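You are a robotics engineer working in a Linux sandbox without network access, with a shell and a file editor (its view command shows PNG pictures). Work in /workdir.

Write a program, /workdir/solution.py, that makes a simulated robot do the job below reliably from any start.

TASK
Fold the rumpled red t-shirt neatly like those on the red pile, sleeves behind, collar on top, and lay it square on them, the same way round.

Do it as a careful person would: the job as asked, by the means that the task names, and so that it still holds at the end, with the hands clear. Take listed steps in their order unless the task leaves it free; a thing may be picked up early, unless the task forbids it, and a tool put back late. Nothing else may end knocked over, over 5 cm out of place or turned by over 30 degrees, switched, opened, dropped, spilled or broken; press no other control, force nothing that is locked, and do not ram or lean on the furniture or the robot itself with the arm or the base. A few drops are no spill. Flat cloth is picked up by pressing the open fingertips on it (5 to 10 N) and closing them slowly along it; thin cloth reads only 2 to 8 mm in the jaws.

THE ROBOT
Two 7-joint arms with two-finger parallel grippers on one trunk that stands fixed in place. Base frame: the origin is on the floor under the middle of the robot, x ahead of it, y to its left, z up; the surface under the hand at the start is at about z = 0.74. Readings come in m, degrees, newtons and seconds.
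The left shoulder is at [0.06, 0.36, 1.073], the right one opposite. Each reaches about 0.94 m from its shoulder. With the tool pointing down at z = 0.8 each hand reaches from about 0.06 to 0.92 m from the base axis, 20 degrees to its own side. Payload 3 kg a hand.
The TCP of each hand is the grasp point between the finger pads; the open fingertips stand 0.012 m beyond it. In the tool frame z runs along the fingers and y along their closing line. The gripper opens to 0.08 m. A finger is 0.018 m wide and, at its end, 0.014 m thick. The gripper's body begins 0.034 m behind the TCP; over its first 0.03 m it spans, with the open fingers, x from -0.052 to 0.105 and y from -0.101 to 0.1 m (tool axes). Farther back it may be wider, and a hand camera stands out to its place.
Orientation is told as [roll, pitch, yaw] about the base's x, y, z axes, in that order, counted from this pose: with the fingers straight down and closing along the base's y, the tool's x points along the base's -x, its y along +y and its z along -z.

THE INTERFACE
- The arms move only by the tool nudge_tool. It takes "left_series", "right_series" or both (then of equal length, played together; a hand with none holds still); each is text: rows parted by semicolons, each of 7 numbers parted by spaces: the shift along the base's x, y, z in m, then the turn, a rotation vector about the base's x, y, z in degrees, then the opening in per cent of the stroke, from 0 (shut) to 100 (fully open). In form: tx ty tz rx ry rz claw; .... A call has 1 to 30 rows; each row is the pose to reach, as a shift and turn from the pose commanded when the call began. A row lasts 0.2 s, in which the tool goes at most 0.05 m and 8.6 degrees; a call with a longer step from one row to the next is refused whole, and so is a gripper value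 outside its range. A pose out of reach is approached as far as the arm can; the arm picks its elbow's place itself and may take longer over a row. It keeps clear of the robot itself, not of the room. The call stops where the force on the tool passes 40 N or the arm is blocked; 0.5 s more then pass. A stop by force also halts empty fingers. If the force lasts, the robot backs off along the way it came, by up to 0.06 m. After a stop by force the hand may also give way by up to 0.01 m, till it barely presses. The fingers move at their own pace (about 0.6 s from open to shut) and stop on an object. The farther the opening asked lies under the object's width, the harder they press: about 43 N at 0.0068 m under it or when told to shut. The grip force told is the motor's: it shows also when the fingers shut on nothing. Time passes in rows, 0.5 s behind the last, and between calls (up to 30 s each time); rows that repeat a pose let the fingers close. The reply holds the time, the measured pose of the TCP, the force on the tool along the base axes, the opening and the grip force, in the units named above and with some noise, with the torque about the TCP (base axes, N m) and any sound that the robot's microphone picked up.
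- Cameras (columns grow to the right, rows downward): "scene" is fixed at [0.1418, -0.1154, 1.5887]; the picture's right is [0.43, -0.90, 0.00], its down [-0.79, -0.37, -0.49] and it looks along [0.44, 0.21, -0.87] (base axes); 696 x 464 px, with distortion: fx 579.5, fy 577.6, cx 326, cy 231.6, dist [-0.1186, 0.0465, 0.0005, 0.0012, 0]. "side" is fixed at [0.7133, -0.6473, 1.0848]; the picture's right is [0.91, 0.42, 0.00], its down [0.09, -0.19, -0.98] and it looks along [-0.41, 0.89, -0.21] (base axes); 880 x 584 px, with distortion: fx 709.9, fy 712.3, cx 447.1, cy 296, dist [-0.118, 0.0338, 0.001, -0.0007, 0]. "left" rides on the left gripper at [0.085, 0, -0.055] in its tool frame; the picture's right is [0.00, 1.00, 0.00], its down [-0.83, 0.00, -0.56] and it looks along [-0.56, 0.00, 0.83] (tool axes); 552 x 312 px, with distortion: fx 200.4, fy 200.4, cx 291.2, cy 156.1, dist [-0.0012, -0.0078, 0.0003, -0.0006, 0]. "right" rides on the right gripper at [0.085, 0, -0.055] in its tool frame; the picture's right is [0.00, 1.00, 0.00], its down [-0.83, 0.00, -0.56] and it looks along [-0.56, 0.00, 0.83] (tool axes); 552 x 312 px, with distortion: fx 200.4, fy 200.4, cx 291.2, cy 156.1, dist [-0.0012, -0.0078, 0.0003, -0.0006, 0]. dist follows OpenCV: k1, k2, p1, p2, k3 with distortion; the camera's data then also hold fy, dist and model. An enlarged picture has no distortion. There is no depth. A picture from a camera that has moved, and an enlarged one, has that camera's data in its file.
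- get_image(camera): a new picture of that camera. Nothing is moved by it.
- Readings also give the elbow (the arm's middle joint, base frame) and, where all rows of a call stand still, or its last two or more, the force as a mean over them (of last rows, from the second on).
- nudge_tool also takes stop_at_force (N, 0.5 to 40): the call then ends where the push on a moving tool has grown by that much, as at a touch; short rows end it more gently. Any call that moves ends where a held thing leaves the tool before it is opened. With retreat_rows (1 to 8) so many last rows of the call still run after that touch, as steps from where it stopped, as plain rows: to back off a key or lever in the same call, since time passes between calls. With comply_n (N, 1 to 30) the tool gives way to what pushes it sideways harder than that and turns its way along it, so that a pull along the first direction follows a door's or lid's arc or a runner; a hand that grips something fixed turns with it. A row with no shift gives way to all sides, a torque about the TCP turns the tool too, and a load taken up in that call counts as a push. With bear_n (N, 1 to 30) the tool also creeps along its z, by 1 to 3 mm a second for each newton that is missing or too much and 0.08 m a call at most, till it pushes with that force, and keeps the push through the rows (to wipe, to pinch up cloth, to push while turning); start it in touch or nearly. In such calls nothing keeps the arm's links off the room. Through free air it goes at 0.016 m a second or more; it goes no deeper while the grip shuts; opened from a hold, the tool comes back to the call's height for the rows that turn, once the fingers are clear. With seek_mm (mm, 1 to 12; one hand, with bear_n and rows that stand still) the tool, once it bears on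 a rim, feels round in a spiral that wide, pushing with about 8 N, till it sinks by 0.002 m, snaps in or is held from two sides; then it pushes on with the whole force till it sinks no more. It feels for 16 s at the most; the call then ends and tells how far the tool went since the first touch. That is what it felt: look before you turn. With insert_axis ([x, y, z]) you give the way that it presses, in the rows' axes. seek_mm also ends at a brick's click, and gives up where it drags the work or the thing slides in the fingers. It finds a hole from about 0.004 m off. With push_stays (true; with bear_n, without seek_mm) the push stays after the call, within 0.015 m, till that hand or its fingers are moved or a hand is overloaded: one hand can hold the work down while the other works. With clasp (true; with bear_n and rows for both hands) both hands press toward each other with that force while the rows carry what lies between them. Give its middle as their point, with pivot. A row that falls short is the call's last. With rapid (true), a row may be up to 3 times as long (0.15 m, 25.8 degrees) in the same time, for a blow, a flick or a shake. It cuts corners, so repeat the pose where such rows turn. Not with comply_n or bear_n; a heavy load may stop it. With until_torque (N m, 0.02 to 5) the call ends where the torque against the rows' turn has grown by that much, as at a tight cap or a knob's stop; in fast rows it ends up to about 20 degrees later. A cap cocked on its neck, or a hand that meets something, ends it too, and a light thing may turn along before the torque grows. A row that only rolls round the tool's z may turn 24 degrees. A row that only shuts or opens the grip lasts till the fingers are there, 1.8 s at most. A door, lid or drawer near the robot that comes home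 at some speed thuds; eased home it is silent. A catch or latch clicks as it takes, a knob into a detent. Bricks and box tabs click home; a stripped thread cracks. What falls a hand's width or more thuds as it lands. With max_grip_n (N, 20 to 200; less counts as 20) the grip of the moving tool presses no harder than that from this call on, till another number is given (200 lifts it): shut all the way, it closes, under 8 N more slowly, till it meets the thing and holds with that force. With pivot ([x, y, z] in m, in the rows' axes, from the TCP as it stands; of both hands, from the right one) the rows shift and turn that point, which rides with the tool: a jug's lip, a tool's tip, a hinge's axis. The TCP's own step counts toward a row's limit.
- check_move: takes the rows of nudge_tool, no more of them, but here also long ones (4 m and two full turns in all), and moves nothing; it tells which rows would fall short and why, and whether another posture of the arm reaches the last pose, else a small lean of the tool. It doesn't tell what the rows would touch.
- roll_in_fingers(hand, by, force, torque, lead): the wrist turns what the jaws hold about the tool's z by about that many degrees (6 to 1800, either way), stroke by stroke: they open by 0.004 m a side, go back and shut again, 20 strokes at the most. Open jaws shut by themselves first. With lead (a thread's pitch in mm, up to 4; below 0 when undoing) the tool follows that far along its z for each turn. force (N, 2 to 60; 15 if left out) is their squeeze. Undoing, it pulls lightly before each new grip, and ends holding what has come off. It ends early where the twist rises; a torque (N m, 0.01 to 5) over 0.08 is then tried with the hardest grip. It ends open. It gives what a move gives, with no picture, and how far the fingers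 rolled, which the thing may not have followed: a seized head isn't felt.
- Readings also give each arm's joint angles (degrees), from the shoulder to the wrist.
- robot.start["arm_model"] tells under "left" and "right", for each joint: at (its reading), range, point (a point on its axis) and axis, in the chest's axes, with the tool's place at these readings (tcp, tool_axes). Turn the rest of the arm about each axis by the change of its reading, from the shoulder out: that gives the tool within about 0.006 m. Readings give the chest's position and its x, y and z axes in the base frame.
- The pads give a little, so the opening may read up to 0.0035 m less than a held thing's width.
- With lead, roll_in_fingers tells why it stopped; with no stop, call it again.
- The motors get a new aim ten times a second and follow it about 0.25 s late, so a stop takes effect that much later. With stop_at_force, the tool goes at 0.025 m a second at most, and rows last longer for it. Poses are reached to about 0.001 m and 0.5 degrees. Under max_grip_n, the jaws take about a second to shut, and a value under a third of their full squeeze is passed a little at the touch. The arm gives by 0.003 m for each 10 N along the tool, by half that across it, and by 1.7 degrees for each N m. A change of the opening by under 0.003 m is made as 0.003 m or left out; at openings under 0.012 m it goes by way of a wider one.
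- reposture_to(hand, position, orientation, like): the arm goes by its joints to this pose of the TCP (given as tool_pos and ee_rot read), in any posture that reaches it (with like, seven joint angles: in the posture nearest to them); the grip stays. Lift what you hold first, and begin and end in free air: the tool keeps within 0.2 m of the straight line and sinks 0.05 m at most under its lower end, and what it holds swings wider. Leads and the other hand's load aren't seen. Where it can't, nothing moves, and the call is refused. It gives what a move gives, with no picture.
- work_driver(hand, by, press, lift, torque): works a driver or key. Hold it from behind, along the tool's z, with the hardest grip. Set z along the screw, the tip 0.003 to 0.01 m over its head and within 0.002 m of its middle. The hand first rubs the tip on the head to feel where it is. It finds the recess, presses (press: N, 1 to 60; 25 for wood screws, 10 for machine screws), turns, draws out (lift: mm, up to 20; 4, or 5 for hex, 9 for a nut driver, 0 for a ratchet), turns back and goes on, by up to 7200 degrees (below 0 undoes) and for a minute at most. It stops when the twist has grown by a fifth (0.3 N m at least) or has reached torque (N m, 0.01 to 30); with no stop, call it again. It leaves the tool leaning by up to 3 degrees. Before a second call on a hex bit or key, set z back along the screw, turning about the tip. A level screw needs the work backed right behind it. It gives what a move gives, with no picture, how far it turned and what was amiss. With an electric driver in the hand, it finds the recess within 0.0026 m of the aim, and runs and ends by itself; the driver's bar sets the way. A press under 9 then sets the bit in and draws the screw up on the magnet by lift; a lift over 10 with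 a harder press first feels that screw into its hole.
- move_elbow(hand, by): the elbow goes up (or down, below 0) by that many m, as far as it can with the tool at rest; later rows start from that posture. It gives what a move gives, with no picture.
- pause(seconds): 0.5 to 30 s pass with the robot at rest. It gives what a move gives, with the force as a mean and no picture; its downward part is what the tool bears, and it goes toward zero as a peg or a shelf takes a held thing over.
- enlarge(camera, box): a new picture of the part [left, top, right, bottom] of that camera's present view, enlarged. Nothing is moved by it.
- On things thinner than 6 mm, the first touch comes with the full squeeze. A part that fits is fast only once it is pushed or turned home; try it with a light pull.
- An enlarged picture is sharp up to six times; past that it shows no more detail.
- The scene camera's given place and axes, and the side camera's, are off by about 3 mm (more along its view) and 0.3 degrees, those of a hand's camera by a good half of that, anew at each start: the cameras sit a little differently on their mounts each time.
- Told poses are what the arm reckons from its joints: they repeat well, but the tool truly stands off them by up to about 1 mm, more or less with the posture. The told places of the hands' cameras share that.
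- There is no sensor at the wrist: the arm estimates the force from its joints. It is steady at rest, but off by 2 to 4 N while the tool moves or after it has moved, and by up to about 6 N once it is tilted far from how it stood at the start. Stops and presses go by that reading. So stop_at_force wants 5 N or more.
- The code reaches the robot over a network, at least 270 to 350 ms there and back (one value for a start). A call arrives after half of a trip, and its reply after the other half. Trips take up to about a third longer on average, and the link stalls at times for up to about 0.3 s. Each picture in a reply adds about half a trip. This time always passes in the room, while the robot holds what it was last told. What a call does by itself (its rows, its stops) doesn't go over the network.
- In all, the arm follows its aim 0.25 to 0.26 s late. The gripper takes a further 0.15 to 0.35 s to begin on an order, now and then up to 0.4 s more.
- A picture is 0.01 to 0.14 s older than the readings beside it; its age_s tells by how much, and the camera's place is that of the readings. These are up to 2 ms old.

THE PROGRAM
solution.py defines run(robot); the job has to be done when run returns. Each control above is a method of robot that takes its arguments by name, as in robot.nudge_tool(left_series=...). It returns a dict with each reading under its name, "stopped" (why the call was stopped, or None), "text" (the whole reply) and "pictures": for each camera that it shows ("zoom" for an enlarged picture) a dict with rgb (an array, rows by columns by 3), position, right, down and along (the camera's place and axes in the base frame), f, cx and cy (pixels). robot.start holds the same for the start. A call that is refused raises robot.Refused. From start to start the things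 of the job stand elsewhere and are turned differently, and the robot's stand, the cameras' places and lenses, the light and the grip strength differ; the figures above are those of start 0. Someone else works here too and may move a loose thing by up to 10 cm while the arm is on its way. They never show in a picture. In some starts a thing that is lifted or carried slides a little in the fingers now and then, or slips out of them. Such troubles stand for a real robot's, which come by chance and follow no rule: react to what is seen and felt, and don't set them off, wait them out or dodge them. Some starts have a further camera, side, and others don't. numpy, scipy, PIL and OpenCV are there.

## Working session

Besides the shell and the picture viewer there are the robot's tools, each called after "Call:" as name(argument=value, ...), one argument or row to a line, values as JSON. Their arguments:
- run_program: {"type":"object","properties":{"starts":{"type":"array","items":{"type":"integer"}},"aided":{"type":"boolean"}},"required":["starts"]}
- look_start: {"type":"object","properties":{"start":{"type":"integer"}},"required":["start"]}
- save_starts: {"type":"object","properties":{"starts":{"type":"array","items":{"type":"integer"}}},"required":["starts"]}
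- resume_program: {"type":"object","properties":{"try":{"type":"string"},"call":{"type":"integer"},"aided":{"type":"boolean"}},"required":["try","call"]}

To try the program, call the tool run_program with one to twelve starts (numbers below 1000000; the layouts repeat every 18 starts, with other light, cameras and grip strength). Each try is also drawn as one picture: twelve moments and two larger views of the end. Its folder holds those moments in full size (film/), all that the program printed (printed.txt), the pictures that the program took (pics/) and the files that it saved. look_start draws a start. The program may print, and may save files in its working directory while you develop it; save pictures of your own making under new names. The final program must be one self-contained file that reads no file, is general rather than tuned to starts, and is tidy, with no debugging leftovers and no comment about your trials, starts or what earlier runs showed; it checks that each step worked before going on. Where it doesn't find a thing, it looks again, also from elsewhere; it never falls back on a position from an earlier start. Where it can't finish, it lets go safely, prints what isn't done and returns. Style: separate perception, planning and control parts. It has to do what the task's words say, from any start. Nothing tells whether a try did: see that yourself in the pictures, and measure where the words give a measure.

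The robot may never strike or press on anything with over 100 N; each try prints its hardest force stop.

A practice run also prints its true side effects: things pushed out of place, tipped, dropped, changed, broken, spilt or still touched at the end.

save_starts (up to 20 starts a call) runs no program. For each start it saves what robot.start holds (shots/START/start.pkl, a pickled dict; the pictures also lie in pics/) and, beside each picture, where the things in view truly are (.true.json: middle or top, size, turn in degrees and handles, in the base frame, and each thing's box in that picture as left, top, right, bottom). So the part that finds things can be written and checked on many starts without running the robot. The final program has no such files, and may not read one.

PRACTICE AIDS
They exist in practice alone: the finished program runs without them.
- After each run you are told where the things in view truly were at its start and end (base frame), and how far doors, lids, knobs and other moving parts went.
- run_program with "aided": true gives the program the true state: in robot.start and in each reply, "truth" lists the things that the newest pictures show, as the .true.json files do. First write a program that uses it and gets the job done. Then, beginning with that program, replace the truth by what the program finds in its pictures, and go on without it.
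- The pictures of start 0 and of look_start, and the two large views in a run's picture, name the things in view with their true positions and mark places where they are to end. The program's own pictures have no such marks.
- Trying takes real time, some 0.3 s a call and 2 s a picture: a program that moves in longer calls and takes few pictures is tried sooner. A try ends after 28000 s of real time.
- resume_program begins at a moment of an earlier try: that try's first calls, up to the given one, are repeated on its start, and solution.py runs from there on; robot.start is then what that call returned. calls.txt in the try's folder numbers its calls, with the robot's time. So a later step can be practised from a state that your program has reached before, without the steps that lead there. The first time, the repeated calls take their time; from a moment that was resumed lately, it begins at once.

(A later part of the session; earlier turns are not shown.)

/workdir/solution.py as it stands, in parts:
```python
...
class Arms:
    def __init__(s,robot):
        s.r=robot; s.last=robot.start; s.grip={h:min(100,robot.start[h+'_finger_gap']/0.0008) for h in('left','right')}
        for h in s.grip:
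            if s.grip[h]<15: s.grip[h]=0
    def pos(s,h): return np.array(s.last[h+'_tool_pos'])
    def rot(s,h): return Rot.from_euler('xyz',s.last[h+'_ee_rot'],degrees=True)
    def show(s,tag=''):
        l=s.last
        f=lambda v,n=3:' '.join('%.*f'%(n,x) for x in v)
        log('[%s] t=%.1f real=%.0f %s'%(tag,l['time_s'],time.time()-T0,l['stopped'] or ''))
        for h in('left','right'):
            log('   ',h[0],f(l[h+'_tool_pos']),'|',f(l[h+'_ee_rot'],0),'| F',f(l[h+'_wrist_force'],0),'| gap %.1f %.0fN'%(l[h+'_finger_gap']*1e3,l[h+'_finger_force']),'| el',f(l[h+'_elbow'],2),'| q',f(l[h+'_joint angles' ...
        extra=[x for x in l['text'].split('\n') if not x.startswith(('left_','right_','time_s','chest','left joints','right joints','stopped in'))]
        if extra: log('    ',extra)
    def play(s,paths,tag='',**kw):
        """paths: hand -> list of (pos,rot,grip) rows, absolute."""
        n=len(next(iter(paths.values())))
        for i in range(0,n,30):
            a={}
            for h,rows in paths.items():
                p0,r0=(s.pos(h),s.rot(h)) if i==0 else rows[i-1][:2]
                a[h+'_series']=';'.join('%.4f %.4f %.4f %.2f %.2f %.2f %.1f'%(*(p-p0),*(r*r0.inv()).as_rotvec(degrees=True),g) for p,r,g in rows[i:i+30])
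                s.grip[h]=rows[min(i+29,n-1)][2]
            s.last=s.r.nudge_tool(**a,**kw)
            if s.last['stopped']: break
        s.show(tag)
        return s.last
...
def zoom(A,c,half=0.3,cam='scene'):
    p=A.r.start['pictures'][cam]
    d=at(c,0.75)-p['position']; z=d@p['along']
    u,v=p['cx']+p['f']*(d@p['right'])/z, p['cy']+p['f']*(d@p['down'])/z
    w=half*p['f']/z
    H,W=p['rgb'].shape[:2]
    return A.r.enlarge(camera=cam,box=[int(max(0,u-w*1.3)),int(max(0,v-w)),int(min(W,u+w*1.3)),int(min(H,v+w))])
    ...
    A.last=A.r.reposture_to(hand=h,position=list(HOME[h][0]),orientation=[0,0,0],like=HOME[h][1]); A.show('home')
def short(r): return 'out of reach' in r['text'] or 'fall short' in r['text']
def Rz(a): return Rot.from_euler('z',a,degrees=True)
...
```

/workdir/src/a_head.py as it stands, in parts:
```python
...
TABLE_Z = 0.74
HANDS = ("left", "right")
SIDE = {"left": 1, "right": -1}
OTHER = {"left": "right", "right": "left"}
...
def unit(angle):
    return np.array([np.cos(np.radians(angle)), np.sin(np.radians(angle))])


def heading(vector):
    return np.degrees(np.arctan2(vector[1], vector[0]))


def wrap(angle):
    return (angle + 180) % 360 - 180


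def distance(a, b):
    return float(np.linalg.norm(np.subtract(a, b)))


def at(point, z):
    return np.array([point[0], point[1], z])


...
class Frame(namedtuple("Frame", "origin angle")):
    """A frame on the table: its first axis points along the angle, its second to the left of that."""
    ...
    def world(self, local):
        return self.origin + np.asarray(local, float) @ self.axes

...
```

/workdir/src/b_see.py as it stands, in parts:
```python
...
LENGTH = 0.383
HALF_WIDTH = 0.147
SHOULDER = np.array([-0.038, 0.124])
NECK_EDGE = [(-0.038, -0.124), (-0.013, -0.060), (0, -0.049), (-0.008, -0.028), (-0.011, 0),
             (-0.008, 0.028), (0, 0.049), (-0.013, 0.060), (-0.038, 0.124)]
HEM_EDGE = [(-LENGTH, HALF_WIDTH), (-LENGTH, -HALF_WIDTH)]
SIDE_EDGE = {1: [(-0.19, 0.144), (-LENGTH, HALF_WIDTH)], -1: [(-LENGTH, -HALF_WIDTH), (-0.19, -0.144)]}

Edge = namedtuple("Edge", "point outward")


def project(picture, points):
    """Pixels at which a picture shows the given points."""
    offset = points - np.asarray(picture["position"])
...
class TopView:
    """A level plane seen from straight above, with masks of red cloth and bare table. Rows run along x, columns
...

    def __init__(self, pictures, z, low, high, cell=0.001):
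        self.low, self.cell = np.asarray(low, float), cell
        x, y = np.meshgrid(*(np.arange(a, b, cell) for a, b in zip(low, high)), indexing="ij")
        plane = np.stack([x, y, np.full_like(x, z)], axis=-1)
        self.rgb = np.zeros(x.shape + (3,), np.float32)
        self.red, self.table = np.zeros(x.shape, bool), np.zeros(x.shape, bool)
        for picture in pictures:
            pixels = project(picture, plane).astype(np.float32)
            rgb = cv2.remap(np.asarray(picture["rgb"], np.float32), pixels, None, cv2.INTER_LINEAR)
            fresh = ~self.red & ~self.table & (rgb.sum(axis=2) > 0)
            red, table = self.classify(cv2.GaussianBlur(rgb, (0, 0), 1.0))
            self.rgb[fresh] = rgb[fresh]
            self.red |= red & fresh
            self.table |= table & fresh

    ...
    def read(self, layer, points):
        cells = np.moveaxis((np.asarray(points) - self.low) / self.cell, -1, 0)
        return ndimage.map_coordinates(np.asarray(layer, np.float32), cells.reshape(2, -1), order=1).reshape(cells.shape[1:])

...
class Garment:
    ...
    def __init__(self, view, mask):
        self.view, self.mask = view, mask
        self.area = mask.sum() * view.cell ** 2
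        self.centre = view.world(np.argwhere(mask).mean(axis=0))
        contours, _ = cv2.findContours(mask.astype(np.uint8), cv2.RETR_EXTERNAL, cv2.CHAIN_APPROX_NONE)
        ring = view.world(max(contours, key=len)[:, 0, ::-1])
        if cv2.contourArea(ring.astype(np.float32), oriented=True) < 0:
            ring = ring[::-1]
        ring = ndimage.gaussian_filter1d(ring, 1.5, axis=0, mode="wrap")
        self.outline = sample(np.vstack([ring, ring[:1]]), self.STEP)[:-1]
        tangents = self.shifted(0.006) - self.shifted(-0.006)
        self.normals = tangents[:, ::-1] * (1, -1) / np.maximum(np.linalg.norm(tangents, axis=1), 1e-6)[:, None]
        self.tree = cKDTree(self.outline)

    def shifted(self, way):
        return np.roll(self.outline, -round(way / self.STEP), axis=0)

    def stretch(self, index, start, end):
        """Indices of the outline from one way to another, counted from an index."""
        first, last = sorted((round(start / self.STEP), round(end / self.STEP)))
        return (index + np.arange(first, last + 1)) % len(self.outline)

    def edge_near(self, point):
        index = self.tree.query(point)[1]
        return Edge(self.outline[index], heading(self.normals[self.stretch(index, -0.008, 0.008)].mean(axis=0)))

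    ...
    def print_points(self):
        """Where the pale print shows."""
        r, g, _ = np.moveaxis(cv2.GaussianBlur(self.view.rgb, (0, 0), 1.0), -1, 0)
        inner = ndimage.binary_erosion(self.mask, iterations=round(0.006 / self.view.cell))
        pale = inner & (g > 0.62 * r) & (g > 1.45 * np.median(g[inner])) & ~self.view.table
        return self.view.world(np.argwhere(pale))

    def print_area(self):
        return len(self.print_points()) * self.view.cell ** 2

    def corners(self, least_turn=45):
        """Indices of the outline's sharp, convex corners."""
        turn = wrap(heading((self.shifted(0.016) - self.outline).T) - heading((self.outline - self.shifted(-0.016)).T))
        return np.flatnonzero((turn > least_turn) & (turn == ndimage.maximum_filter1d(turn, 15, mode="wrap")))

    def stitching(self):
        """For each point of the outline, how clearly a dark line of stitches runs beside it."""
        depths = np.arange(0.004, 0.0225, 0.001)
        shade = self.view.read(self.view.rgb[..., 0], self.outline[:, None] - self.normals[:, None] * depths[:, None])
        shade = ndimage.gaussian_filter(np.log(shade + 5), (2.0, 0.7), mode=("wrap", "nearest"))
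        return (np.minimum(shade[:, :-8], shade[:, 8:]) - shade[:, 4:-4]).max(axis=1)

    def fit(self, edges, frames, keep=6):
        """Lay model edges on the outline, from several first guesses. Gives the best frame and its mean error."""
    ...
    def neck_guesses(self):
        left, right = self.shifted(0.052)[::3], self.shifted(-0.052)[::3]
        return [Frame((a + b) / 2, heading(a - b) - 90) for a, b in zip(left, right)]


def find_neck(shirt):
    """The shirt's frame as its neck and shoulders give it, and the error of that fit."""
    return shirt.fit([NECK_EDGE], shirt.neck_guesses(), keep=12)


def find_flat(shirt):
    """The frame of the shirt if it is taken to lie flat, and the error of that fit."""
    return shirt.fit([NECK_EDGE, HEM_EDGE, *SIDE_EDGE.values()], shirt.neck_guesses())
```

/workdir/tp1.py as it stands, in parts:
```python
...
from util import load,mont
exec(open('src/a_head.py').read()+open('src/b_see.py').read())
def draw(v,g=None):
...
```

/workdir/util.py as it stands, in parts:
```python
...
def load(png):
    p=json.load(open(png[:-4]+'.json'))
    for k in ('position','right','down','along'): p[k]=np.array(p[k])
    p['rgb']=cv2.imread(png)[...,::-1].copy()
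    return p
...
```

```bash
cd /workdir; python3 - <<'EOF'
s=open('src/b_see.py').read()
i=s.index('def find_neck')
s=s[:i]+'''def find_neck(shirt):
    """The shirt's frame as its neck and shoulders give it, or None if they don't show."""
    def centred(frame):
        along, across = frame.local(shirt.centre)
        return -0.21 < along < -0.10 and abs(across) < 0.06

    guesses = [frame for frame in shirt.neck_guesses() if centred(frame)]
    if shirt.area < 0.07 or not guesses:
        return None
    frame, error = shirt.fit([NECK_EDGE], guesses, keep=12)
    return frame if error < 0.0045 and centred(frame) else None


def find_flat(shirt):
    """The shirt's frame if it lies flat with both sleeves out, else None."""
    frame, error = shirt.fit([NECK_EDGE, HEM_EDGE, *SIDE_EDGE.values()], shirt.neck_guesses())
    across = frame.local(shirt.outline)[:, 1]
    return frame if error < 0.0045 and min(across.max(), -across.min()) > 0.175 else None


def find_cuff_and_hem(shirt):
    """A corner of a cuff and one of the hem, each with the way in which its stitched edge leaves it.

    Both are stitched stretches of the outline between two corners: a cuff is short and straight, the hem long."""
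    corners, stitched, count = shirt.corners(), np.clip(shirt.stitching() / 0.05, 0, 1), len(shirt.outline)
    cuffs, hems = [], []
    for first, last in zip(corners, np.roll(corners, -1)):
        way = (last - first) % count * shirt.STEP
        if way < 0.05:
            continue
        chord = distance(shirt.outline[first], shirt.outline[last])
        evidence = stitched[shirt.stretch(first, 0.01, way - 0.01)].mean()
        ends = [(first, 1), (last, -1)]
        if way > 0.12:
            hems.append((evidence * min(way, 0.25), ends))
        else:
            square = sum(min(shirt.turn[index], 80) for index, _ in ends) / 160
            cuffs.append((0.3 * evidence + square + 4 * chord / way - 15 * abs(chord - 0.088), ends))
    if not cuffs or not hems:
        return None
    cuff_ends, hem_ends = max(cuffs)[1], max(hems)[1]
    middle = np.mean([shirt.outline[index] for index, _ in cuff_ends], axis=0)
    cuff = max(cuff_ends, key=lambda end: distance(shirt.outline[end[0]], shirt.shifted(-0.04 * end[1])[end[0]]))
    hem = min(hem_ends, key=lambda end: distance(shirt.outline[end[0]], middle))
    return shirt.corner(*cuff), shirt.corner(*hem)


def measure_packet(garment):
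    """A folded shirt that lies print up: its frame (from the middle of the fold towards the collar) and size."""
    ink = garment.print_points()
    if len(ink) * garment.view.cell ** 2 < 0.0004:
        return None
    centre, _, angle = cv2.minAreaRect(garment.outline.astype(np.float32))
    angle = min(angle + np.arange(0, 360, 90), key=lambda a: unit(a) @ (ink.mean(axis=0) - centre))
    frame = Frame(np.array(centre), angle)
    for _ in range(3):
        local, facing = frame.local(garment.outline), wrap(heading(garment.normals.T) - frame.angle)
        left, right, fold = (np.abs(wrap(facing - side)) < 25 for side in (90, -90, 180))
        if min(left.sum(), right.sum(), fold.sum()) < 10:
            return None
        twist = np.median(np.r_[facing[left] - 90, facing[right] + 90, wrap(facing[fold] - 180)])
        high, low, back = np.median(local[left, 1]), np.median(local[right, 1]), np.median(local[fold, 0])
        frame = Frame(frame.world((back, (high + low) / 2)), wrap(frame.angle + twist))
    local = frame.local(garment.outline)
    return Packet(frame, local[:, 0].max(), high - low, np.abs(local[:, 1]).max() - (high - low) / 2)


def find_site(view, shirt, pile):
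    """The clear part of the table round the shirt."""
    clear = view.table | ndimage.binary_dilation(shirt.mask, iterations=round(0.012 / view.cell))
    x, y = (view.low[k] + view.cell * np.arange(clear.shape[k]) for k in (0, 1))
    rows = clear[:, np.abs(y - shirt.centre[1]) < 0.25].mean(axis=1) > 0.6
    near = x[np.argmax(rows)]
    band = ndimage.binary_closing(clear, iterations=2)[(x > near + 0.03) & (x < near + 0.45)]
    blocked = y[band.mean(axis=0) < 0.9]
    right = max(blocked[blocked < min(shirt.centre[1], 0) - 0.1], default=-0.4)
    return Site(near, right, pile.outline[:, 1].min())


'''
s=s.replace('''Edge = namedtuple("Edge", "point outward")
''','''Edge = namedtuple("Edge", "point outward")
Corner = namedtuple("Corner", "point along inward")
Packet = namedtuple("Packet", "frame length width overhang")
Site = namedtuple("Site", "near right left")
''')
s=s.replace('''        self.tree = cKDTree(self.outline)
''','''        ahead, behind = self.shifted(0.016) - self.outline, self.outline - self.shifted(-0.016)
        self.turn = wrap(heading(ahead.T) - heading(behind.T))
        self.tree = cKDTree(self.outline)
''')
s=s.replace('''        turn = wrap(heading((self.shifted(0.016) - self.outline).T) - heading((self.outline - self.shifted(-0.016)).T))
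        return np.flatnonzero((turn > least_turn) & (turn == ndimage.maximum_filter1d(turn, 15, mode="wrap")))
''','''        peaks = self.turn == ndimage.maximum_filter1d(self.turn, 15, mode="wrap")
        return np.flatnonzero(peaks & (self.turn > least_turn))

    def corner(self, index, sense):
        """A corner with the edge that leaves it anticlockwise (sense 1) or clockwise (sense -1)."""
        along = heading(self.shifted(0.035 * sense)[index] - self.shifted(0.006 * sense)[index])
        return Corner(self.outline[index], along, along + 90 * sense)
''')
open('src/b_see.py','w').write(s)
EOF
cat > src/c_plan.py <<'EOF'
# ---------------------------------------------------------------------------------------------------------------------
# Planning
# ---------------------------------------------------------------------------------------------------------------------

# A pose is an array: the place of the TCP, the yaw, the fingers' lean as a level vector, and the opening in per cent.
PLACE, HEIGHT, YAW, LEAN, OPENING = slice(0, 3), 2, 3, slice(4, 6), 6

TOUCH = 0.014           # height of the TCP over what the fingertips touch
BITE = 0.006            # a pinch closes this far inside the cloth's edge
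TIP = 0.020             # the cloth that a pinch takes into the jaws
PINCH_OPENING = 42
CAMERA = np.array([-0.085, 0, 0.055])       # from the TCP of an upright hand with no yaw
SIDE_BY_SIDE = {"left": -90, "right": 90}   # yaws at which the hands close along x, cameras apart

Pinch = namedtuple("Pinch", "point yaw")


def pose(point, z, yaw, opening=0, lean=(0, 0)):
    return np.array([point[0], point[1], z, yaw, lean[0], lean[1], opening], float)


def changed(start, shift=(0, 0), rise=0, opening=None):
    end = start + np.r_[shift, rise, 0, 0, 0, 0]
    if opening is not None:
        end[OPENING] = opening
    return end


def rotation(target):
    lean_x, lean_y = target[LEAN]
    return Rotation.from_rotvec([lean_y, -lean_x, 0], degrees=True) * Rotation.from_euler("z", target[YAW], degrees=True)


def reach_margin(hand, target):
    """How far the wrist stays from both ends of the arm's reach; negative beyond them."""
    flange = target[PLACE] + rotation(target).apply([0, 0, 0.207]) - (0.06, 0.36 * SIDE[hand], 1.073)
    wrist = np.hypot(np.hypot(flange[0], flange[1]) - 0.088, flange[2])
    return min(0.695 - wrist, wrist - 0.245)


def leaned(hand, target, toward, wish=0, most=25):
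    """The pose with its fingers leaning along a heading, as near to the wished angle as reach allows."""
    options = []
    for angle in sorted(np.arange(-most, most + 1, 2.5), key=lambda a: abs(a - wish)):
        option = target.copy()
        option[LEAN] = angle * unit(toward)
        if reach_margin(hand, option) >= 0:
            return option
        options.append(option)
    return max(options, key=lambda option: reach_margin(hand, option))


def closing_yaw(hand, line, near):
    """The yaw at which the fingers close along a line, nearest to a given yaw."""
    yaw = near + (line - 90 - near + 90) % 180 - 90
    return -SIDE[hand] * float(np.clip(-SIDE[hand] * yaw, -60, 200))


def edge_pinch(hand, edge, near_yaw):
    return Pinch(edge.point - BITE * unit(edge.outward), closing_yaw(hand, edge.outward, near_yaw))


def pinch_pose(hand, pinch, z):
    """Out of reach, the hand leans about its closing line, so that both fingertips still touch."""
    return leaned(hand, pose(pinch.point, z, pinch.yaw, PINCH_OPENING), pinch.yaw, most=20)


def viewpoint(hand, point, height):
    """A pose from which the hand's camera looks down on a point, past the open fingers."""
    target = pose((0, 0), 0, SIDE_BY_SIDE[hand], 100, (0, 15 * SIDE[hand]))
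    target[PLACE] = at(point + (0, 0.06 * SIDE[hand]), TABLE_Z + height) - rotation(target).apply(CAMERA)
    target[0] = max(target[0], 0.36)
    while reach_margin(hand, target) < 0 and target[0] > 0.36:
        target[0] -= 0.01
    return target


def parking(hand):
    return pose((0.42, 0.34 * SIDE[hand]), 1.16, SIDE_BY_SIDE[hand], 100)


def middle_of(site):
    return float(np.clip(-0.05, min(site.right + 0.28, (site.right + site.left) / 2),
                         max(site.left - 0.28, (site.right + site.left) / 2)))


def lay_profile(drop):
    """Way gone and height over the surface for a hand that lays down what hangs from it."""
    return [(0, drop + 0.045), (0, drop + 0.005), (0.035, drop - 0.055), (drop - 0.068, 0.06), (drop + 0.01, 0.022)]


def pair_yaws(points):
    """For hands that pinch at two points, the yaws that will be side by side once their line is turned along y."""
    turn = wrap(90 - heading(points["left"] - points["right"]))
    return {hand: SIDE_BY_SIDE[hand] - turn for hand in HANDS}


def plan_side_hang(cuff, hem, site):
    """Pinches and paths that hang the shirt by a cuff and a hem corner and lay it out away from the robot."""
    cuff_hand = "left" if cuff.point[1] > hem.point[1] else "right"
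    hem_hand, side = OTHER[cuff_hand], SIDE[cuff_hand]
    yaws = pair_yaws({cuff_hand: cuff.point, hem_hand: hem.point})
    pinches = {
        cuff_hand: Pinch(cuff.point + 0.011 * unit(cuff.along) + BITE * unit(cuff.inward),
                         closing_yaw(cuff_hand, cuff.inward, yaws[cuff_hand])),
        hem_hand: Pinch(hem.point + 0.008 * unit(hem.along) + 0.009 * unit(hem.inward),
                        closing_yaw(hem_hand, hem.along, yaws[hem_hand]))}
    profile = lay_profile(0.425)
    travel = profile[-1][0]
    y = middle_of(site) + 0.13 * side
    x = min(max(site.near + 0.05, 0.32), 0.06 + np.sqrt(0.82 ** 2 - (0.36 - y * side) ** 2) - travel)
    paths = {hand: [] for hand in HANDS}
    for way, height in profile:
        done = way / travel
        places = {cuff_hand: ((x + way, y), height),
                  hem_hand: ((x + way - 0.09 * done, y - 0.288 * side), height - 0.05 * (1 - done))}
        for hand, (point, z) in places.items():
            paths[hand].append(leaned(hand, pose(point, TABLE_Z + z, SIDE_BY_SIDE[hand]), 0))
    return pinches, paths


def plan_shoulder_hang(shirt, frame, face_down, site):
    """Pinches and paths that hang the shirt by its shoulders and lay it face down along x."""
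    toward_robot = abs(wrap(frame.angle - (180 if face_down else 0))) < 110
    left_side = -1 if toward_robot == face_down else 1
    edges = {hand: shirt.edge_near(frame.world(SHOULDER * (1, left_side * SIDE[hand]))) for hand in HANDS}
    yaws = pair_yaws({hand: edge.point for hand, edge in edges.items()})
    pinches = {hand: edge_pinch(hand, edge, yaws[hand]) for hand, edge in edges.items()}
    width = distance(*(pinch.point for pinch in pinches.values())) + 0.008
    profile = lay_profile(0.345)
    near = max(site.near + 0.02, 0.31)
    x, sense = (near + 0.06 + profile[-1][0], -1) if toward_robot else (near - 0.01, 1)
    paths = {hand: [leaned(hand, pose((x + sense * way, middle_of(site) + SIDE[hand] * width / 2), TABLE_Z + height,
                                      SIDE_BY_SIDE[hand]), 0, most=25 if height < 0.1 else 50)
                    for way, height in profile] for hand in HANDS}
    return pinches, paths


def arc(hand, start, point, z, rise, end_lean=0):
    """Poses that carry a pinched edge over a fold to a point, where the fingers trail by an angle."""
    back = heading(start[:2] - point)
    poses = []
    for angle in np.linspace(0, np.pi, 9)[1:]:
        done = (1 - np.cos(angle)) / 2
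        place = start[PLACE] + done * (at(point, z) - start[PLACE]) + (0, 0, rise * np.sin(angle))
        poses.append(leaned(hand, pose(place, place[2], start[YAW]), back, end_lean * done))
    return poses


SIDE_FOLD = dict(bias=0.02, lean=20, rise=0.72, z=0.028, brush=0.0, opening=45)


def plan_side_fold(shirt, frame, side, half_width):
    """The hand, its pinch on the sleeve, where it lets go, and how high it lifts, to fold a side over the back."""
    local = frame.local(shirt.outline)
    sleeve = np.flatnonzero((local[:, 0] > -0.17) & (local[:, 0] < -0.105))
    index = sleeve[np.argmax(side * local[sleeve, 1])]
    along, across = local[index]
    outward = frame.angle + 90 * side
    hand = "left" if unit(outward)[1] > 0 else "right"
    flap = side * across - half_width
    goal = frame.world((along + SIDE_FOLD["bias"], side * (half_width - flap + TIP + 0.004)))
    return hand, edge_pinch(hand, Edge(shirt.outline[index], outward), 0), goal, SIDE_FOLD["rise"] * flap


HALF_FOLD = dict(lean=0, rise=0.75, z=0.026, brush=0.02, opening=15)


def plan_half_fold(strip, frame, length):
    """Pinches on the shoulders, where they let go, and how high they lift, to fold the collar end over the hem."""
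    local = frame.local(strip.outline)
    top = local[(local[:, 0] > -0.08) & (local[:, 0] < -0.035), 1]
    left_side = 1 if unit(frame.angle)[0] > 0 else -1
    pinches, goals = {}, {}
    for hand in HANDS:
        side = left_side * SIDE[hand]
        across = side * max(np.max(side * top) - 0.016, 0.06)
        point = strip.edge_near(frame.world((-0.015, across))).point
        along = frame.local(point)[0]
        pinches[hand] = edge_pinch(hand, Edge(point, frame.angle), SIDE_BY_SIDE[hand])
        goals[hand] = frame.world((-2 * length - along + TIP + 0.004, frame.local(point)[1]))
    return pinches, goals, HALF_FOLD["rise"] * (length - 0.03)


def plan_carry(packet, pile, pile_z, correction):
    """The left hand's pinch on the packet's fold, and the path that lays the packet on the pile, collar first."""
    aim = Frame(pile.frame.world(((pile.length - packet.length) / 2, 0)) - correction.origin,
                pile.frame.angle - correction.angle)
    yaw = closing_yaw("left", aim.angle, -90)
    turn = wrap(aim.angle - packet.frame.angle)
    start_yaw = min((yaw - turn + k for k in (-360, 0, 360)), key=lambda y: abs(y + 60))
    pinch = Pinch(packet.frame.world((BITE, 0)), start_yaw)
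    drop = packet.length - TIP
    profile = [(0, drop + 0.05), (0, drop + 0.005), (0.03, drop - 0.04), (drop - 0.05, 0.06), (drop + 0.005, 0.03)]
    path = [leaned("left", pose(aim.world((TIP + profile[-1][0] - way, 0)), pile_z + height, yaw), aim.angle,
                   20 * way / drop, most=25 if height < 0.1 else 45) for way, height in profile]
    return pinch, path


EOF
cat > src/d_ctl.py <<'EOF'
# ---------------------------------------------------------------------------------------------------------------------
# Control
# ---------------------------------------------------------------------------------------------------------------------

class Trouble(Exception):
    """A step didn't work; the job lets go, looks and goes on from what it sees."""


class Arms:
    """Moves the hands through absolute poses and takes pictures."""
    ROW_WAY, ROW_TURN, CALL_ROWS = 0.047, 8.3, 30
    REST_JOINTS = [5, -25, 0, 150, 0, 55, 5]

    def __init__(self, robot):
        self.robot, self.readings = robot, robot.start
        self.yaw = {hand: -60 * SIDE[hand] for hand in HANDS}
        self.opening = {hand: min(100, self.gap(hand) / 0.0008) * (self.gap(hand) > 0.009) for hand in HANDS}

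    def gap(self, hand):
        return self.readings[hand + "_finger_gap"]

    def holds(self, hand):
        return self.opening[hand] == 0 and self.gap(hand) > 0.0007

    def pose(self, hand):
        turned = Rotation.from_euler("xyz", self.readings[hand + "_ee_rot"], degrees=True)
        fingers = turned.apply([0, 0, -1])
        lean = np.degrees(np.arccos(np.clip(-fingers[2], -1, 1))) * unit(heading(fingers))
        now = pose(self.readings[hand + "_tool_pos"], self.readings[hand + "_tool_pos"][2], 0, self.opening[hand], lean)
        yaw = heading((rotation(now).inv() * turned).apply([1, 0, 0]))
        now[YAW] = self.yaw[hand] + wrap(yaw - self.yaw[hand])
        return now

    @staticmethod
    def series(start, rows):
        back = rotation(start).inv()
        return ";".join("%.4f %.4f %.4f %.2f %.2f %.2f %.1f" % (
            *(row - start)[PLACE], *(rotation(row) * back).as_rotvec(degrees=True), row[OPENING]) for row in rows)

    def play(self, rows, **options):
        """Runs rows of poses; raises Trouble where they are stopped or fall short."""
        for first in range(0, len(next(iter(rows.values()))), self.CALL_ROWS):
            part = {hand: poses[first:first + self.CALL_ROWS] for hand, poses in rows.items()}
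            texts = {hand + "_series": self.series(rows[hand][first - 1] if first else self.pose(hand), poses)
                     for hand, poses in part.items()}
            try:
                self.readings = self.robot.nudge_tool(**texts, **options)
            except self.robot.Refused as refusal:
                raise Trouble(f"a move was refused: {refusal}") from refusal
            for hand, poses in part.items():
                self.yaw[hand], self.opening[hand] = poses[-1][YAW], poses[-1][OPENING]
            if self.readings["stopped"]:
                raise Trouble(f"a move was stopped: {self.readings['stopped']}")
            if "out of reach" in self.readings["text"]:
                raise Trouble("a move fell short")

    def move(self, paths, way=ROW_WAY, settle=0, **options):
        """Takes the hands together through equally many poses, by straight lines."""
        rows = {hand: [self.pose(hand)] for hand in paths}
        for targets in zip(*paths.values()):
            steps = [target - rows[hand][-1] for hand, target in zip(paths, targets)]
            count = int(max(max(np.linalg.norm(step[PLACE]) / way,
                                (abs(step[YAW]) + np.linalg.norm(step[LEAN])) / self.ROW_TURN) for step in steps)) + 1
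            for hand, target in zip(paths, targets):
                rows[hand].extend(np.linspace(rows[hand][-1], target, count + 1)[1:])
        self.play({hand: poses[1:] + poses[-1:] * settle for hand, poses in rows.items()}, **options)

    def pinch(self, poses):
        """Presses the open fingertips on the cloth and closes them."""
        self.move({hand: [target] for hand, target in poses.items()}, way=0.035)
        self.play({hand: [self.pose(hand)] * 2 + [changed(self.pose(hand), opening=0)] for hand in poses}, bear_n=7)
        self.check_hold(poses)

    def check_hold(self, hands):
        for hand in hands:
            if not self.holds(hand):
                raise Trouble(f"the {hand} hand holds no cloth")

    def carry(self, paths, **options):
        self.move(paths, **options)
        self.check_hold(paths)

    def release(self, hands, onward, brush, opening):
        """Opens the fingers, strokes the freed edge flat along a heading, and lifts the hands off."""
        paths = {}
        for hand in hands:
            opened = changed(self.pose(hand), opening=opening)
            stroked = changed(opened, brush * unit(onward))
            if reach_margin(hand, stroked) < -0.015:
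                stroked = opened
            lifted = changed(stroked, rise=0.07)
            paths[hand] = [opened, stroked, leaned(hand, lifted, onward, lifted[LEAN] @ unit(onward), most=40)]
        self.move(paths, way=0.02)

    def reposture(self, hand):
        """Takes an arm back to its resting posture by its joints."""
        self.readings = self.robot.reposture_to(hand=hand, position=[0.45, 0.31 * SIDE[hand], 1.05],
                                                orientation=[0, 0, 0], like=self.REST_JOINTS)
        self.yaw[hand] = 0

    def picture(self, camera):
        return self.robot.get_image(camera=camera)["pictures"][camera]

    def close_up(self, camera, picture, points):
        """An enlarged picture of the part of a camera's view that holds the points."""
        pixels, size = project(picture, points), np.array(picture["rgb"].shape[1::-1])
        low, high = np.clip(pixels.min(axis=0), 0, size - 20), np.clip(pixels.max(axis=0), 20, size)
        return self.robot.enlarge(camera=camera, box=[int(k) for k in (*low, *high)])["pictures"]["zoom"]


EOF
cat > src/e_job.py <<'EOF'
# ---------------------------------------------------------------------------------------------------------------------
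# The job
# ---------------------------------------------------------------------------------------------------------------------

PILE_Z = TABLE_Z + 0.04


class Job:
    def __init__(self, robot):
        self.arms = Arms(robot)
        self.shirt_at, self.pile_at = np.array([0.55, 0.0]), None
        self.site = self.pile = None

    # Looking

    def aim(self, hand, point, height):
        self.arms.move({hand: [viewpoint(hand, point, height)], OTHER[hand]: [parking(OTHER[hand])]})

    def detail(self, hand, picture, garment, z):
        """The garment again, from an enlarged picture."""
        low, high = garment.outline.min(axis=0) - 0.03, garment.outline.max(axis=0) + 0.03
        box = np.array([(x, y, z) for x in (low[0], high[0]) for y in (low[1], high[1])])
        view = TopView([self.arms.close_up(hand, picture, box), picture], z, low, high)
        return max(view.garments(), key=lambda g: g.area, default=None)

    def look(self, z=TABLE_Z + 0.005):
        for _ in range(3):
            aimed = self.shirt_at
            self.aim("right", aimed, 0.53)
            pictures = [self.arms.picture("right"), self.arms.picture("left")]
            view = TopView(pictures, z, (0.15, -0.7), (1.1, 0.7), 0.0025)
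            garments = view.garments()
            if len(garments) < 2:
                continue
            if self.pile_at is None:
                pile = max(garments, key=lambda g: g.print_area())
            else:
                pile = min(garments, key=lambda g: distance(g.centre, self.pile_at))
            shirt = max((g for g in garments if g is not pile), key=lambda g: g.area)
            self.shirt_at, self.pile_at = shirt.centre, pile.centre
            self.site = find_site(view, shirt, pile)
            if distance(shirt.centre, aimed) < 0.07:
                return self.detail("right", pictures[0], shirt, z)
        raise Trouble("the shirt isn't found")

    def look_at_pile(self, z=PILE_Z - 0.005):
        self.aim("left", self.pile_at - (0, 0.05), 0.45)
        picture = self.arms.picture("left")
        view = TopView([picture], z, self.pile_at - 0.28, self.pile_at + 0.28, 0.002)
        pile = min(view.garments(), key=lambda g: distance(g.centre, self.pile_at))
        self.pile_at = pile.centre
        return measure_packet(self.detail("left", picture, pile, z))

    # Steps

    def take(self, pinches, z=TABLE_Z):
        self.arms.move({hand: [pinch_pose(hand, pinch, z + 0.11)] for hand, pinch in pinches.items()})
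        self.arms.pinch({hand: pinch_pose(hand, pinch, z + TOUCH + 0.004) for hand, pinch in pinches.items()})

    def hang_and_lay(self, pinches, paths):
        arms = self.arms
        self.take(pinches)
        arms.carry({hand: [changed(arms.pose(hand), rise=0.11),
                           changed(paths[hand][0], (0, -0.015 * SIDE[hand]))] for hand in HANDS})
        arms.carry({hand: paths[hand][:1] for hand in HANDS}, way=0.008, settle=3)
        arms.carry({hand: paths[hand][1:] for hand in HANDS}, way=0.03)
        onward = heading(paths["left"][-1] - paths["left"][0])
        self.shirt_at = np.mean([path[k][:2] for path in paths.values() for k in (0, -1)], axis=0)
        arms.release(HANDS, onward, 0.03, 15)

    def flatten(self):
        for _ in range(5):
            shirt = self.look()
            face_down = shirt.print_area() < 0.0002
            frame = find_flat(shirt)
            if frame and face_down and abs(unit(frame.angle)[0]) > 0.9:
                return shirt, frame
            frame = find_neck(shirt)
            if frame:
                self.hang_and_lay(*plan_shoulder_hang(shirt, frame, face_down, self.site))
            else:
                self.hang_and_lay(*plan_side_hang(*find_cuff_and_hem(shirt), self.site))
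        raise Trouble("the shirt doesn't lie flat")

    def fold_side(self, shirt, frame, side):
        arms = self.arms
        hand, pinch, goal, rise = plan_side_fold(shirt, frame, side, self.pile.width / 2 - 0.004)
        arms.move({OTHER[hand]: [parking(OTHER[hand])]})
        self.take({hand: pinch})
        arms.carry({hand: arc(hand, arms.pose(hand), goal, TABLE_Z + SIDE_FOLD["z"], rise, SIDE_FOLD["lean"])}, way=0.03)
        arms.release([hand], heading(goal - pinch.point), SIDE_FOLD["brush"], SIDE_FOLD["opening"])

    def fold_half(self, strip, frame):
        arms = self.arms
        pinches, goals, rise = plan_half_fold(strip, frame, self.pile.length - 0.004)
        self.take(pinches)
        arms.carry({hand: arc(hand, arms.pose(hand), goals[hand], TABLE_Z + HALF_FOLD["z"], rise, HALF_FOLD["lean"])
                    for hand in HANDS}, way=0.03)
        arms.release(HANDS, frame.angle + 180, HALF_FOLD["brush"], HALF_FOLD["opening"])
        self.shirt_at = frame.world((-0.75 * LENGTH, 0))

    def stack(self, packet):
        arms = self.arms
        self.pile = self.look_at_pile()
        pinch, path = plan_carry(packet, self.pile, PILE_Z, Frame(np.zeros(2), 0))
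        self.take({"left": pinch}, TABLE_Z + 0.005)
        lifted = changed(arms.pose("left"), 0.08 * unit(packet.frame.angle))
        lifted[HEIGHT] = path[0][HEIGHT]
        arms.carry({"left": [lifted, path[0]]}, way=0.03, settle=4)
        arms.carry({"left": path[1:]}, way=0.02)
        arms.release(["left"], self.pile.frame.angle + 180, 0.0, 50)

    def run(self):
        self.look()
        self.pile = self.look_at_pile()
        shirt, frame = self.flatten()
        self.fold_side(shirt, frame, -1)
        shirt = self.look()
        frame, _ = shirt.fit([NECK_EDGE[2:], [(-LENGTH, HALF_WIDTH), (-LENGTH, -0.05)], SIDE_EDGE[1]], [frame])
        self.fold_side(shirt, frame, 1)
        shirt = self.look()
        frame, _ = shirt.fit([NECK_EDGE[1:-1], [(-LENGTH, 0.07), (-LENGTH, -0.07)]], [frame])
        self.fold_half(shirt, frame)
        packet = measure_packet(self.look(TABLE_Z + 0.012))
        self.stack(packet)
        self.look_at_pile(PILE_Z + 0.01)


def run(robot):
    Job(robot).run()
EOF
cat > dev/dbg.py <<'EOF'


# ---- development wrapper ----
import time as _time, traceback as _tb, inspect as _insp
_T0=_time.time()
def log(*a):
    with open('log.txt','a') as f: print(*a,file=f)
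def _fmt(v):
    if isinstance(v,np.ndarray): return '('+' '.join('%.3f'%x for x in v.ravel()[:8])+')'
    if isinstance(v,(float,np.floating)): return '%.4f'%v if abs(v)<1 else '%.1f'%v
    if isinstance(v,dict): return '{'+', '.join('%s:%s'%(k[0],_fmt(x)) for k,x in v.items())+'}'
    if isinstance(v,(tuple,list)): return type(v).__name__[0]+'['+' '.join(_fmt(x) for x in v)+']'
    if isinstance(v,Garment): return 'G(%s a%.3f p%.1f)'%(_fmt(v.centre),v.area,v.print_area()*1e4)
    return str(v)[:30]
_play=Arms.play
def _lplay(s,rows,**o):
    tag='/'.join([f.function for f in _insp.stack()[1:4] if f.function not in('move','w','carry')][:2])
    try: _play(s,rows,**o)
    finally:
        l=s.readings; f=lambda v,n=3:' '.join('%.*f'%(n,x) for x in v)
        log('[%s] t=%.1f real=%.0f %s'%(tag,l['time_s'],_time.time()-_T0,l['stopped'] or ''))
        for h in HANDS:
            if h in rows: log('   ',h[0],f(l[h+'_tool_pos']),'|',f(s.pose(h)[3:6],0),'| F',f(l[h+'_wrist_force'],0),'| gap %.1f'%(l[h+'_finger_gap']*1e3),'| el',f(l[h+'_elbow'],2),'| q',f(l[h+'_joint angles'],0))
        extra=[x for x in l['text'].split('\n') if not x.startswith(('left_','right_','time_s','chest','left joints','right joints','stopped in'))]
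        if extra: log('    !!',extra)
Arms.play=_lplay
def _trace(fn):
    def w(*a,**k):
        r=fn(*a,**k); log('>',fn.__name__,_fmt(r)[:260]); return r
    return w
for _n in [n for n in list(globals()) if n.startswith(('find_','measure_','plan_','fit_'))]: globals()[_n]=_trace(globals()[_n])
_n_img=[0]
_detail=Job.detail
def _ldetail(s,*a,**k):
    g=_detail(s,*a,**k); _n_img[0]+=1
    if g is not None:
        log('> detail',_n_img[0],_fmt(g))
        np.savez_compressed('v%02d.npz'%_n_img[0],rgb=g.view.rgb.astype(np.uint8),low=g.view.low,red=g.view.red,table=g.view.table)
    return g
Job.detail=_ldetail
EOF
cat > build.sh <<'EOF'
#!/bin/bash
cd /workdir; cat src/a_head.py src/b_see.py src/c_plan.py src/d_ctl.py src/e_job.py "$@" > solution.py; python3 -c "import solution"
EOF
chmod +x build.sh; ./build.sh dev/dbg.py
cat > tp2.py <<'EOF'
from tp1 import *
import json
for f in sorted(glob.glob('runs/014_*/pics/*zoom.png')):
    if int(f.split('/')[-1][:3])>8: continue
    t=json.load(open(f'shots/{f.split("start")[1].split("/")[0]}/pics/000_scene.true.json'))['things'][0]
    a,b,_,c=np.array(t['own_corners'])[:,:2]; F=lambda p:Frame(p,heading(b-a)+12.6)
    v=TopView([load(f)],0.745,(0.22,-0.42),(0.86,0.28)); g=min(v.garments(),key=lambda g:g.centre[1])
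    cu,he=find_cuff_and_hem(g)
    print(f[5:17],np.round(F(c).local(cu.point),3),round(wrap(cu.along-F(c).angle)),np.round(F(a).local(he.point),3),round(wrap(he.along-F(c).angle)),find_neck(g))
for k in (0,4,5,9):
    p=load(f'shots/{k}/pics/000_scene.png')
    for t in json.load(open(f'shots/{k}/pics/000_scene.true.json'))['things']:
        if t['name'].startswith('folded') and t['centre'][2]>0.76:
            c=np.array(t['centre'][:2]); v=TopView([p],0.775,c-0.16,c+0.16); g=max(v.garments(),key=lambda g:g.area); m=measure_packet(g)
            print(k,c,t['yaw']+90,g.print_area(),m and (m.frame.world((m.length/2,0)).round(3),round(m.frame.angle,1),np.round(m[1:],3)))
EOF
python3 tp2.py
```

```text
014_start0/p [0.007 0.02 ] -157 [-0.033 -0.026] -45 None
014_start1/p [0.007 0.023] -156 [-0.034 -0.023] -46 None
014_start11/ [0.009 0.02 ] -157 [-0.032 -0.028] -45 None
014_start2/p [0.011 0.018] -157 [-0.029 -0.025] -46 None
014_start3/p [0.008 0.019] -157 [-0.031 -0.023] -46 None
014_start4/p [0.008 0.022] -157 [-0.032 -0.022] -45 None
014_start6/p [0.009 0.02 ] -156 [-0.031 -0.026] -45 None
014_start9/p [0.009 0.021] -156 [-0.032 -0.024] -46 None
0 [0.606 0.269] 2.0 0.002508 (array([0.6  , 0.265]), np.float64(0.0), array([0.194, 0.166, 0.005]))
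4 [0.507 0.34 ] -37.0 0.0024909999999999997 (array([0.505, 0.333]), np.float64(-38.0), array([0.193, 0.167, 0.005]))
5 [0.489 0.354] -22.0 0.0026999999999999997 (array([0.488, 0.341]), np.float64(-25.5), array([0.191, 0.154, 0.007]))
9 [0.653 0.43 ] 30.0 0.00171 (array([0.606, 0.399]), np.float64(-155.0), array([0.087, 0.16 , 0.008]))
```

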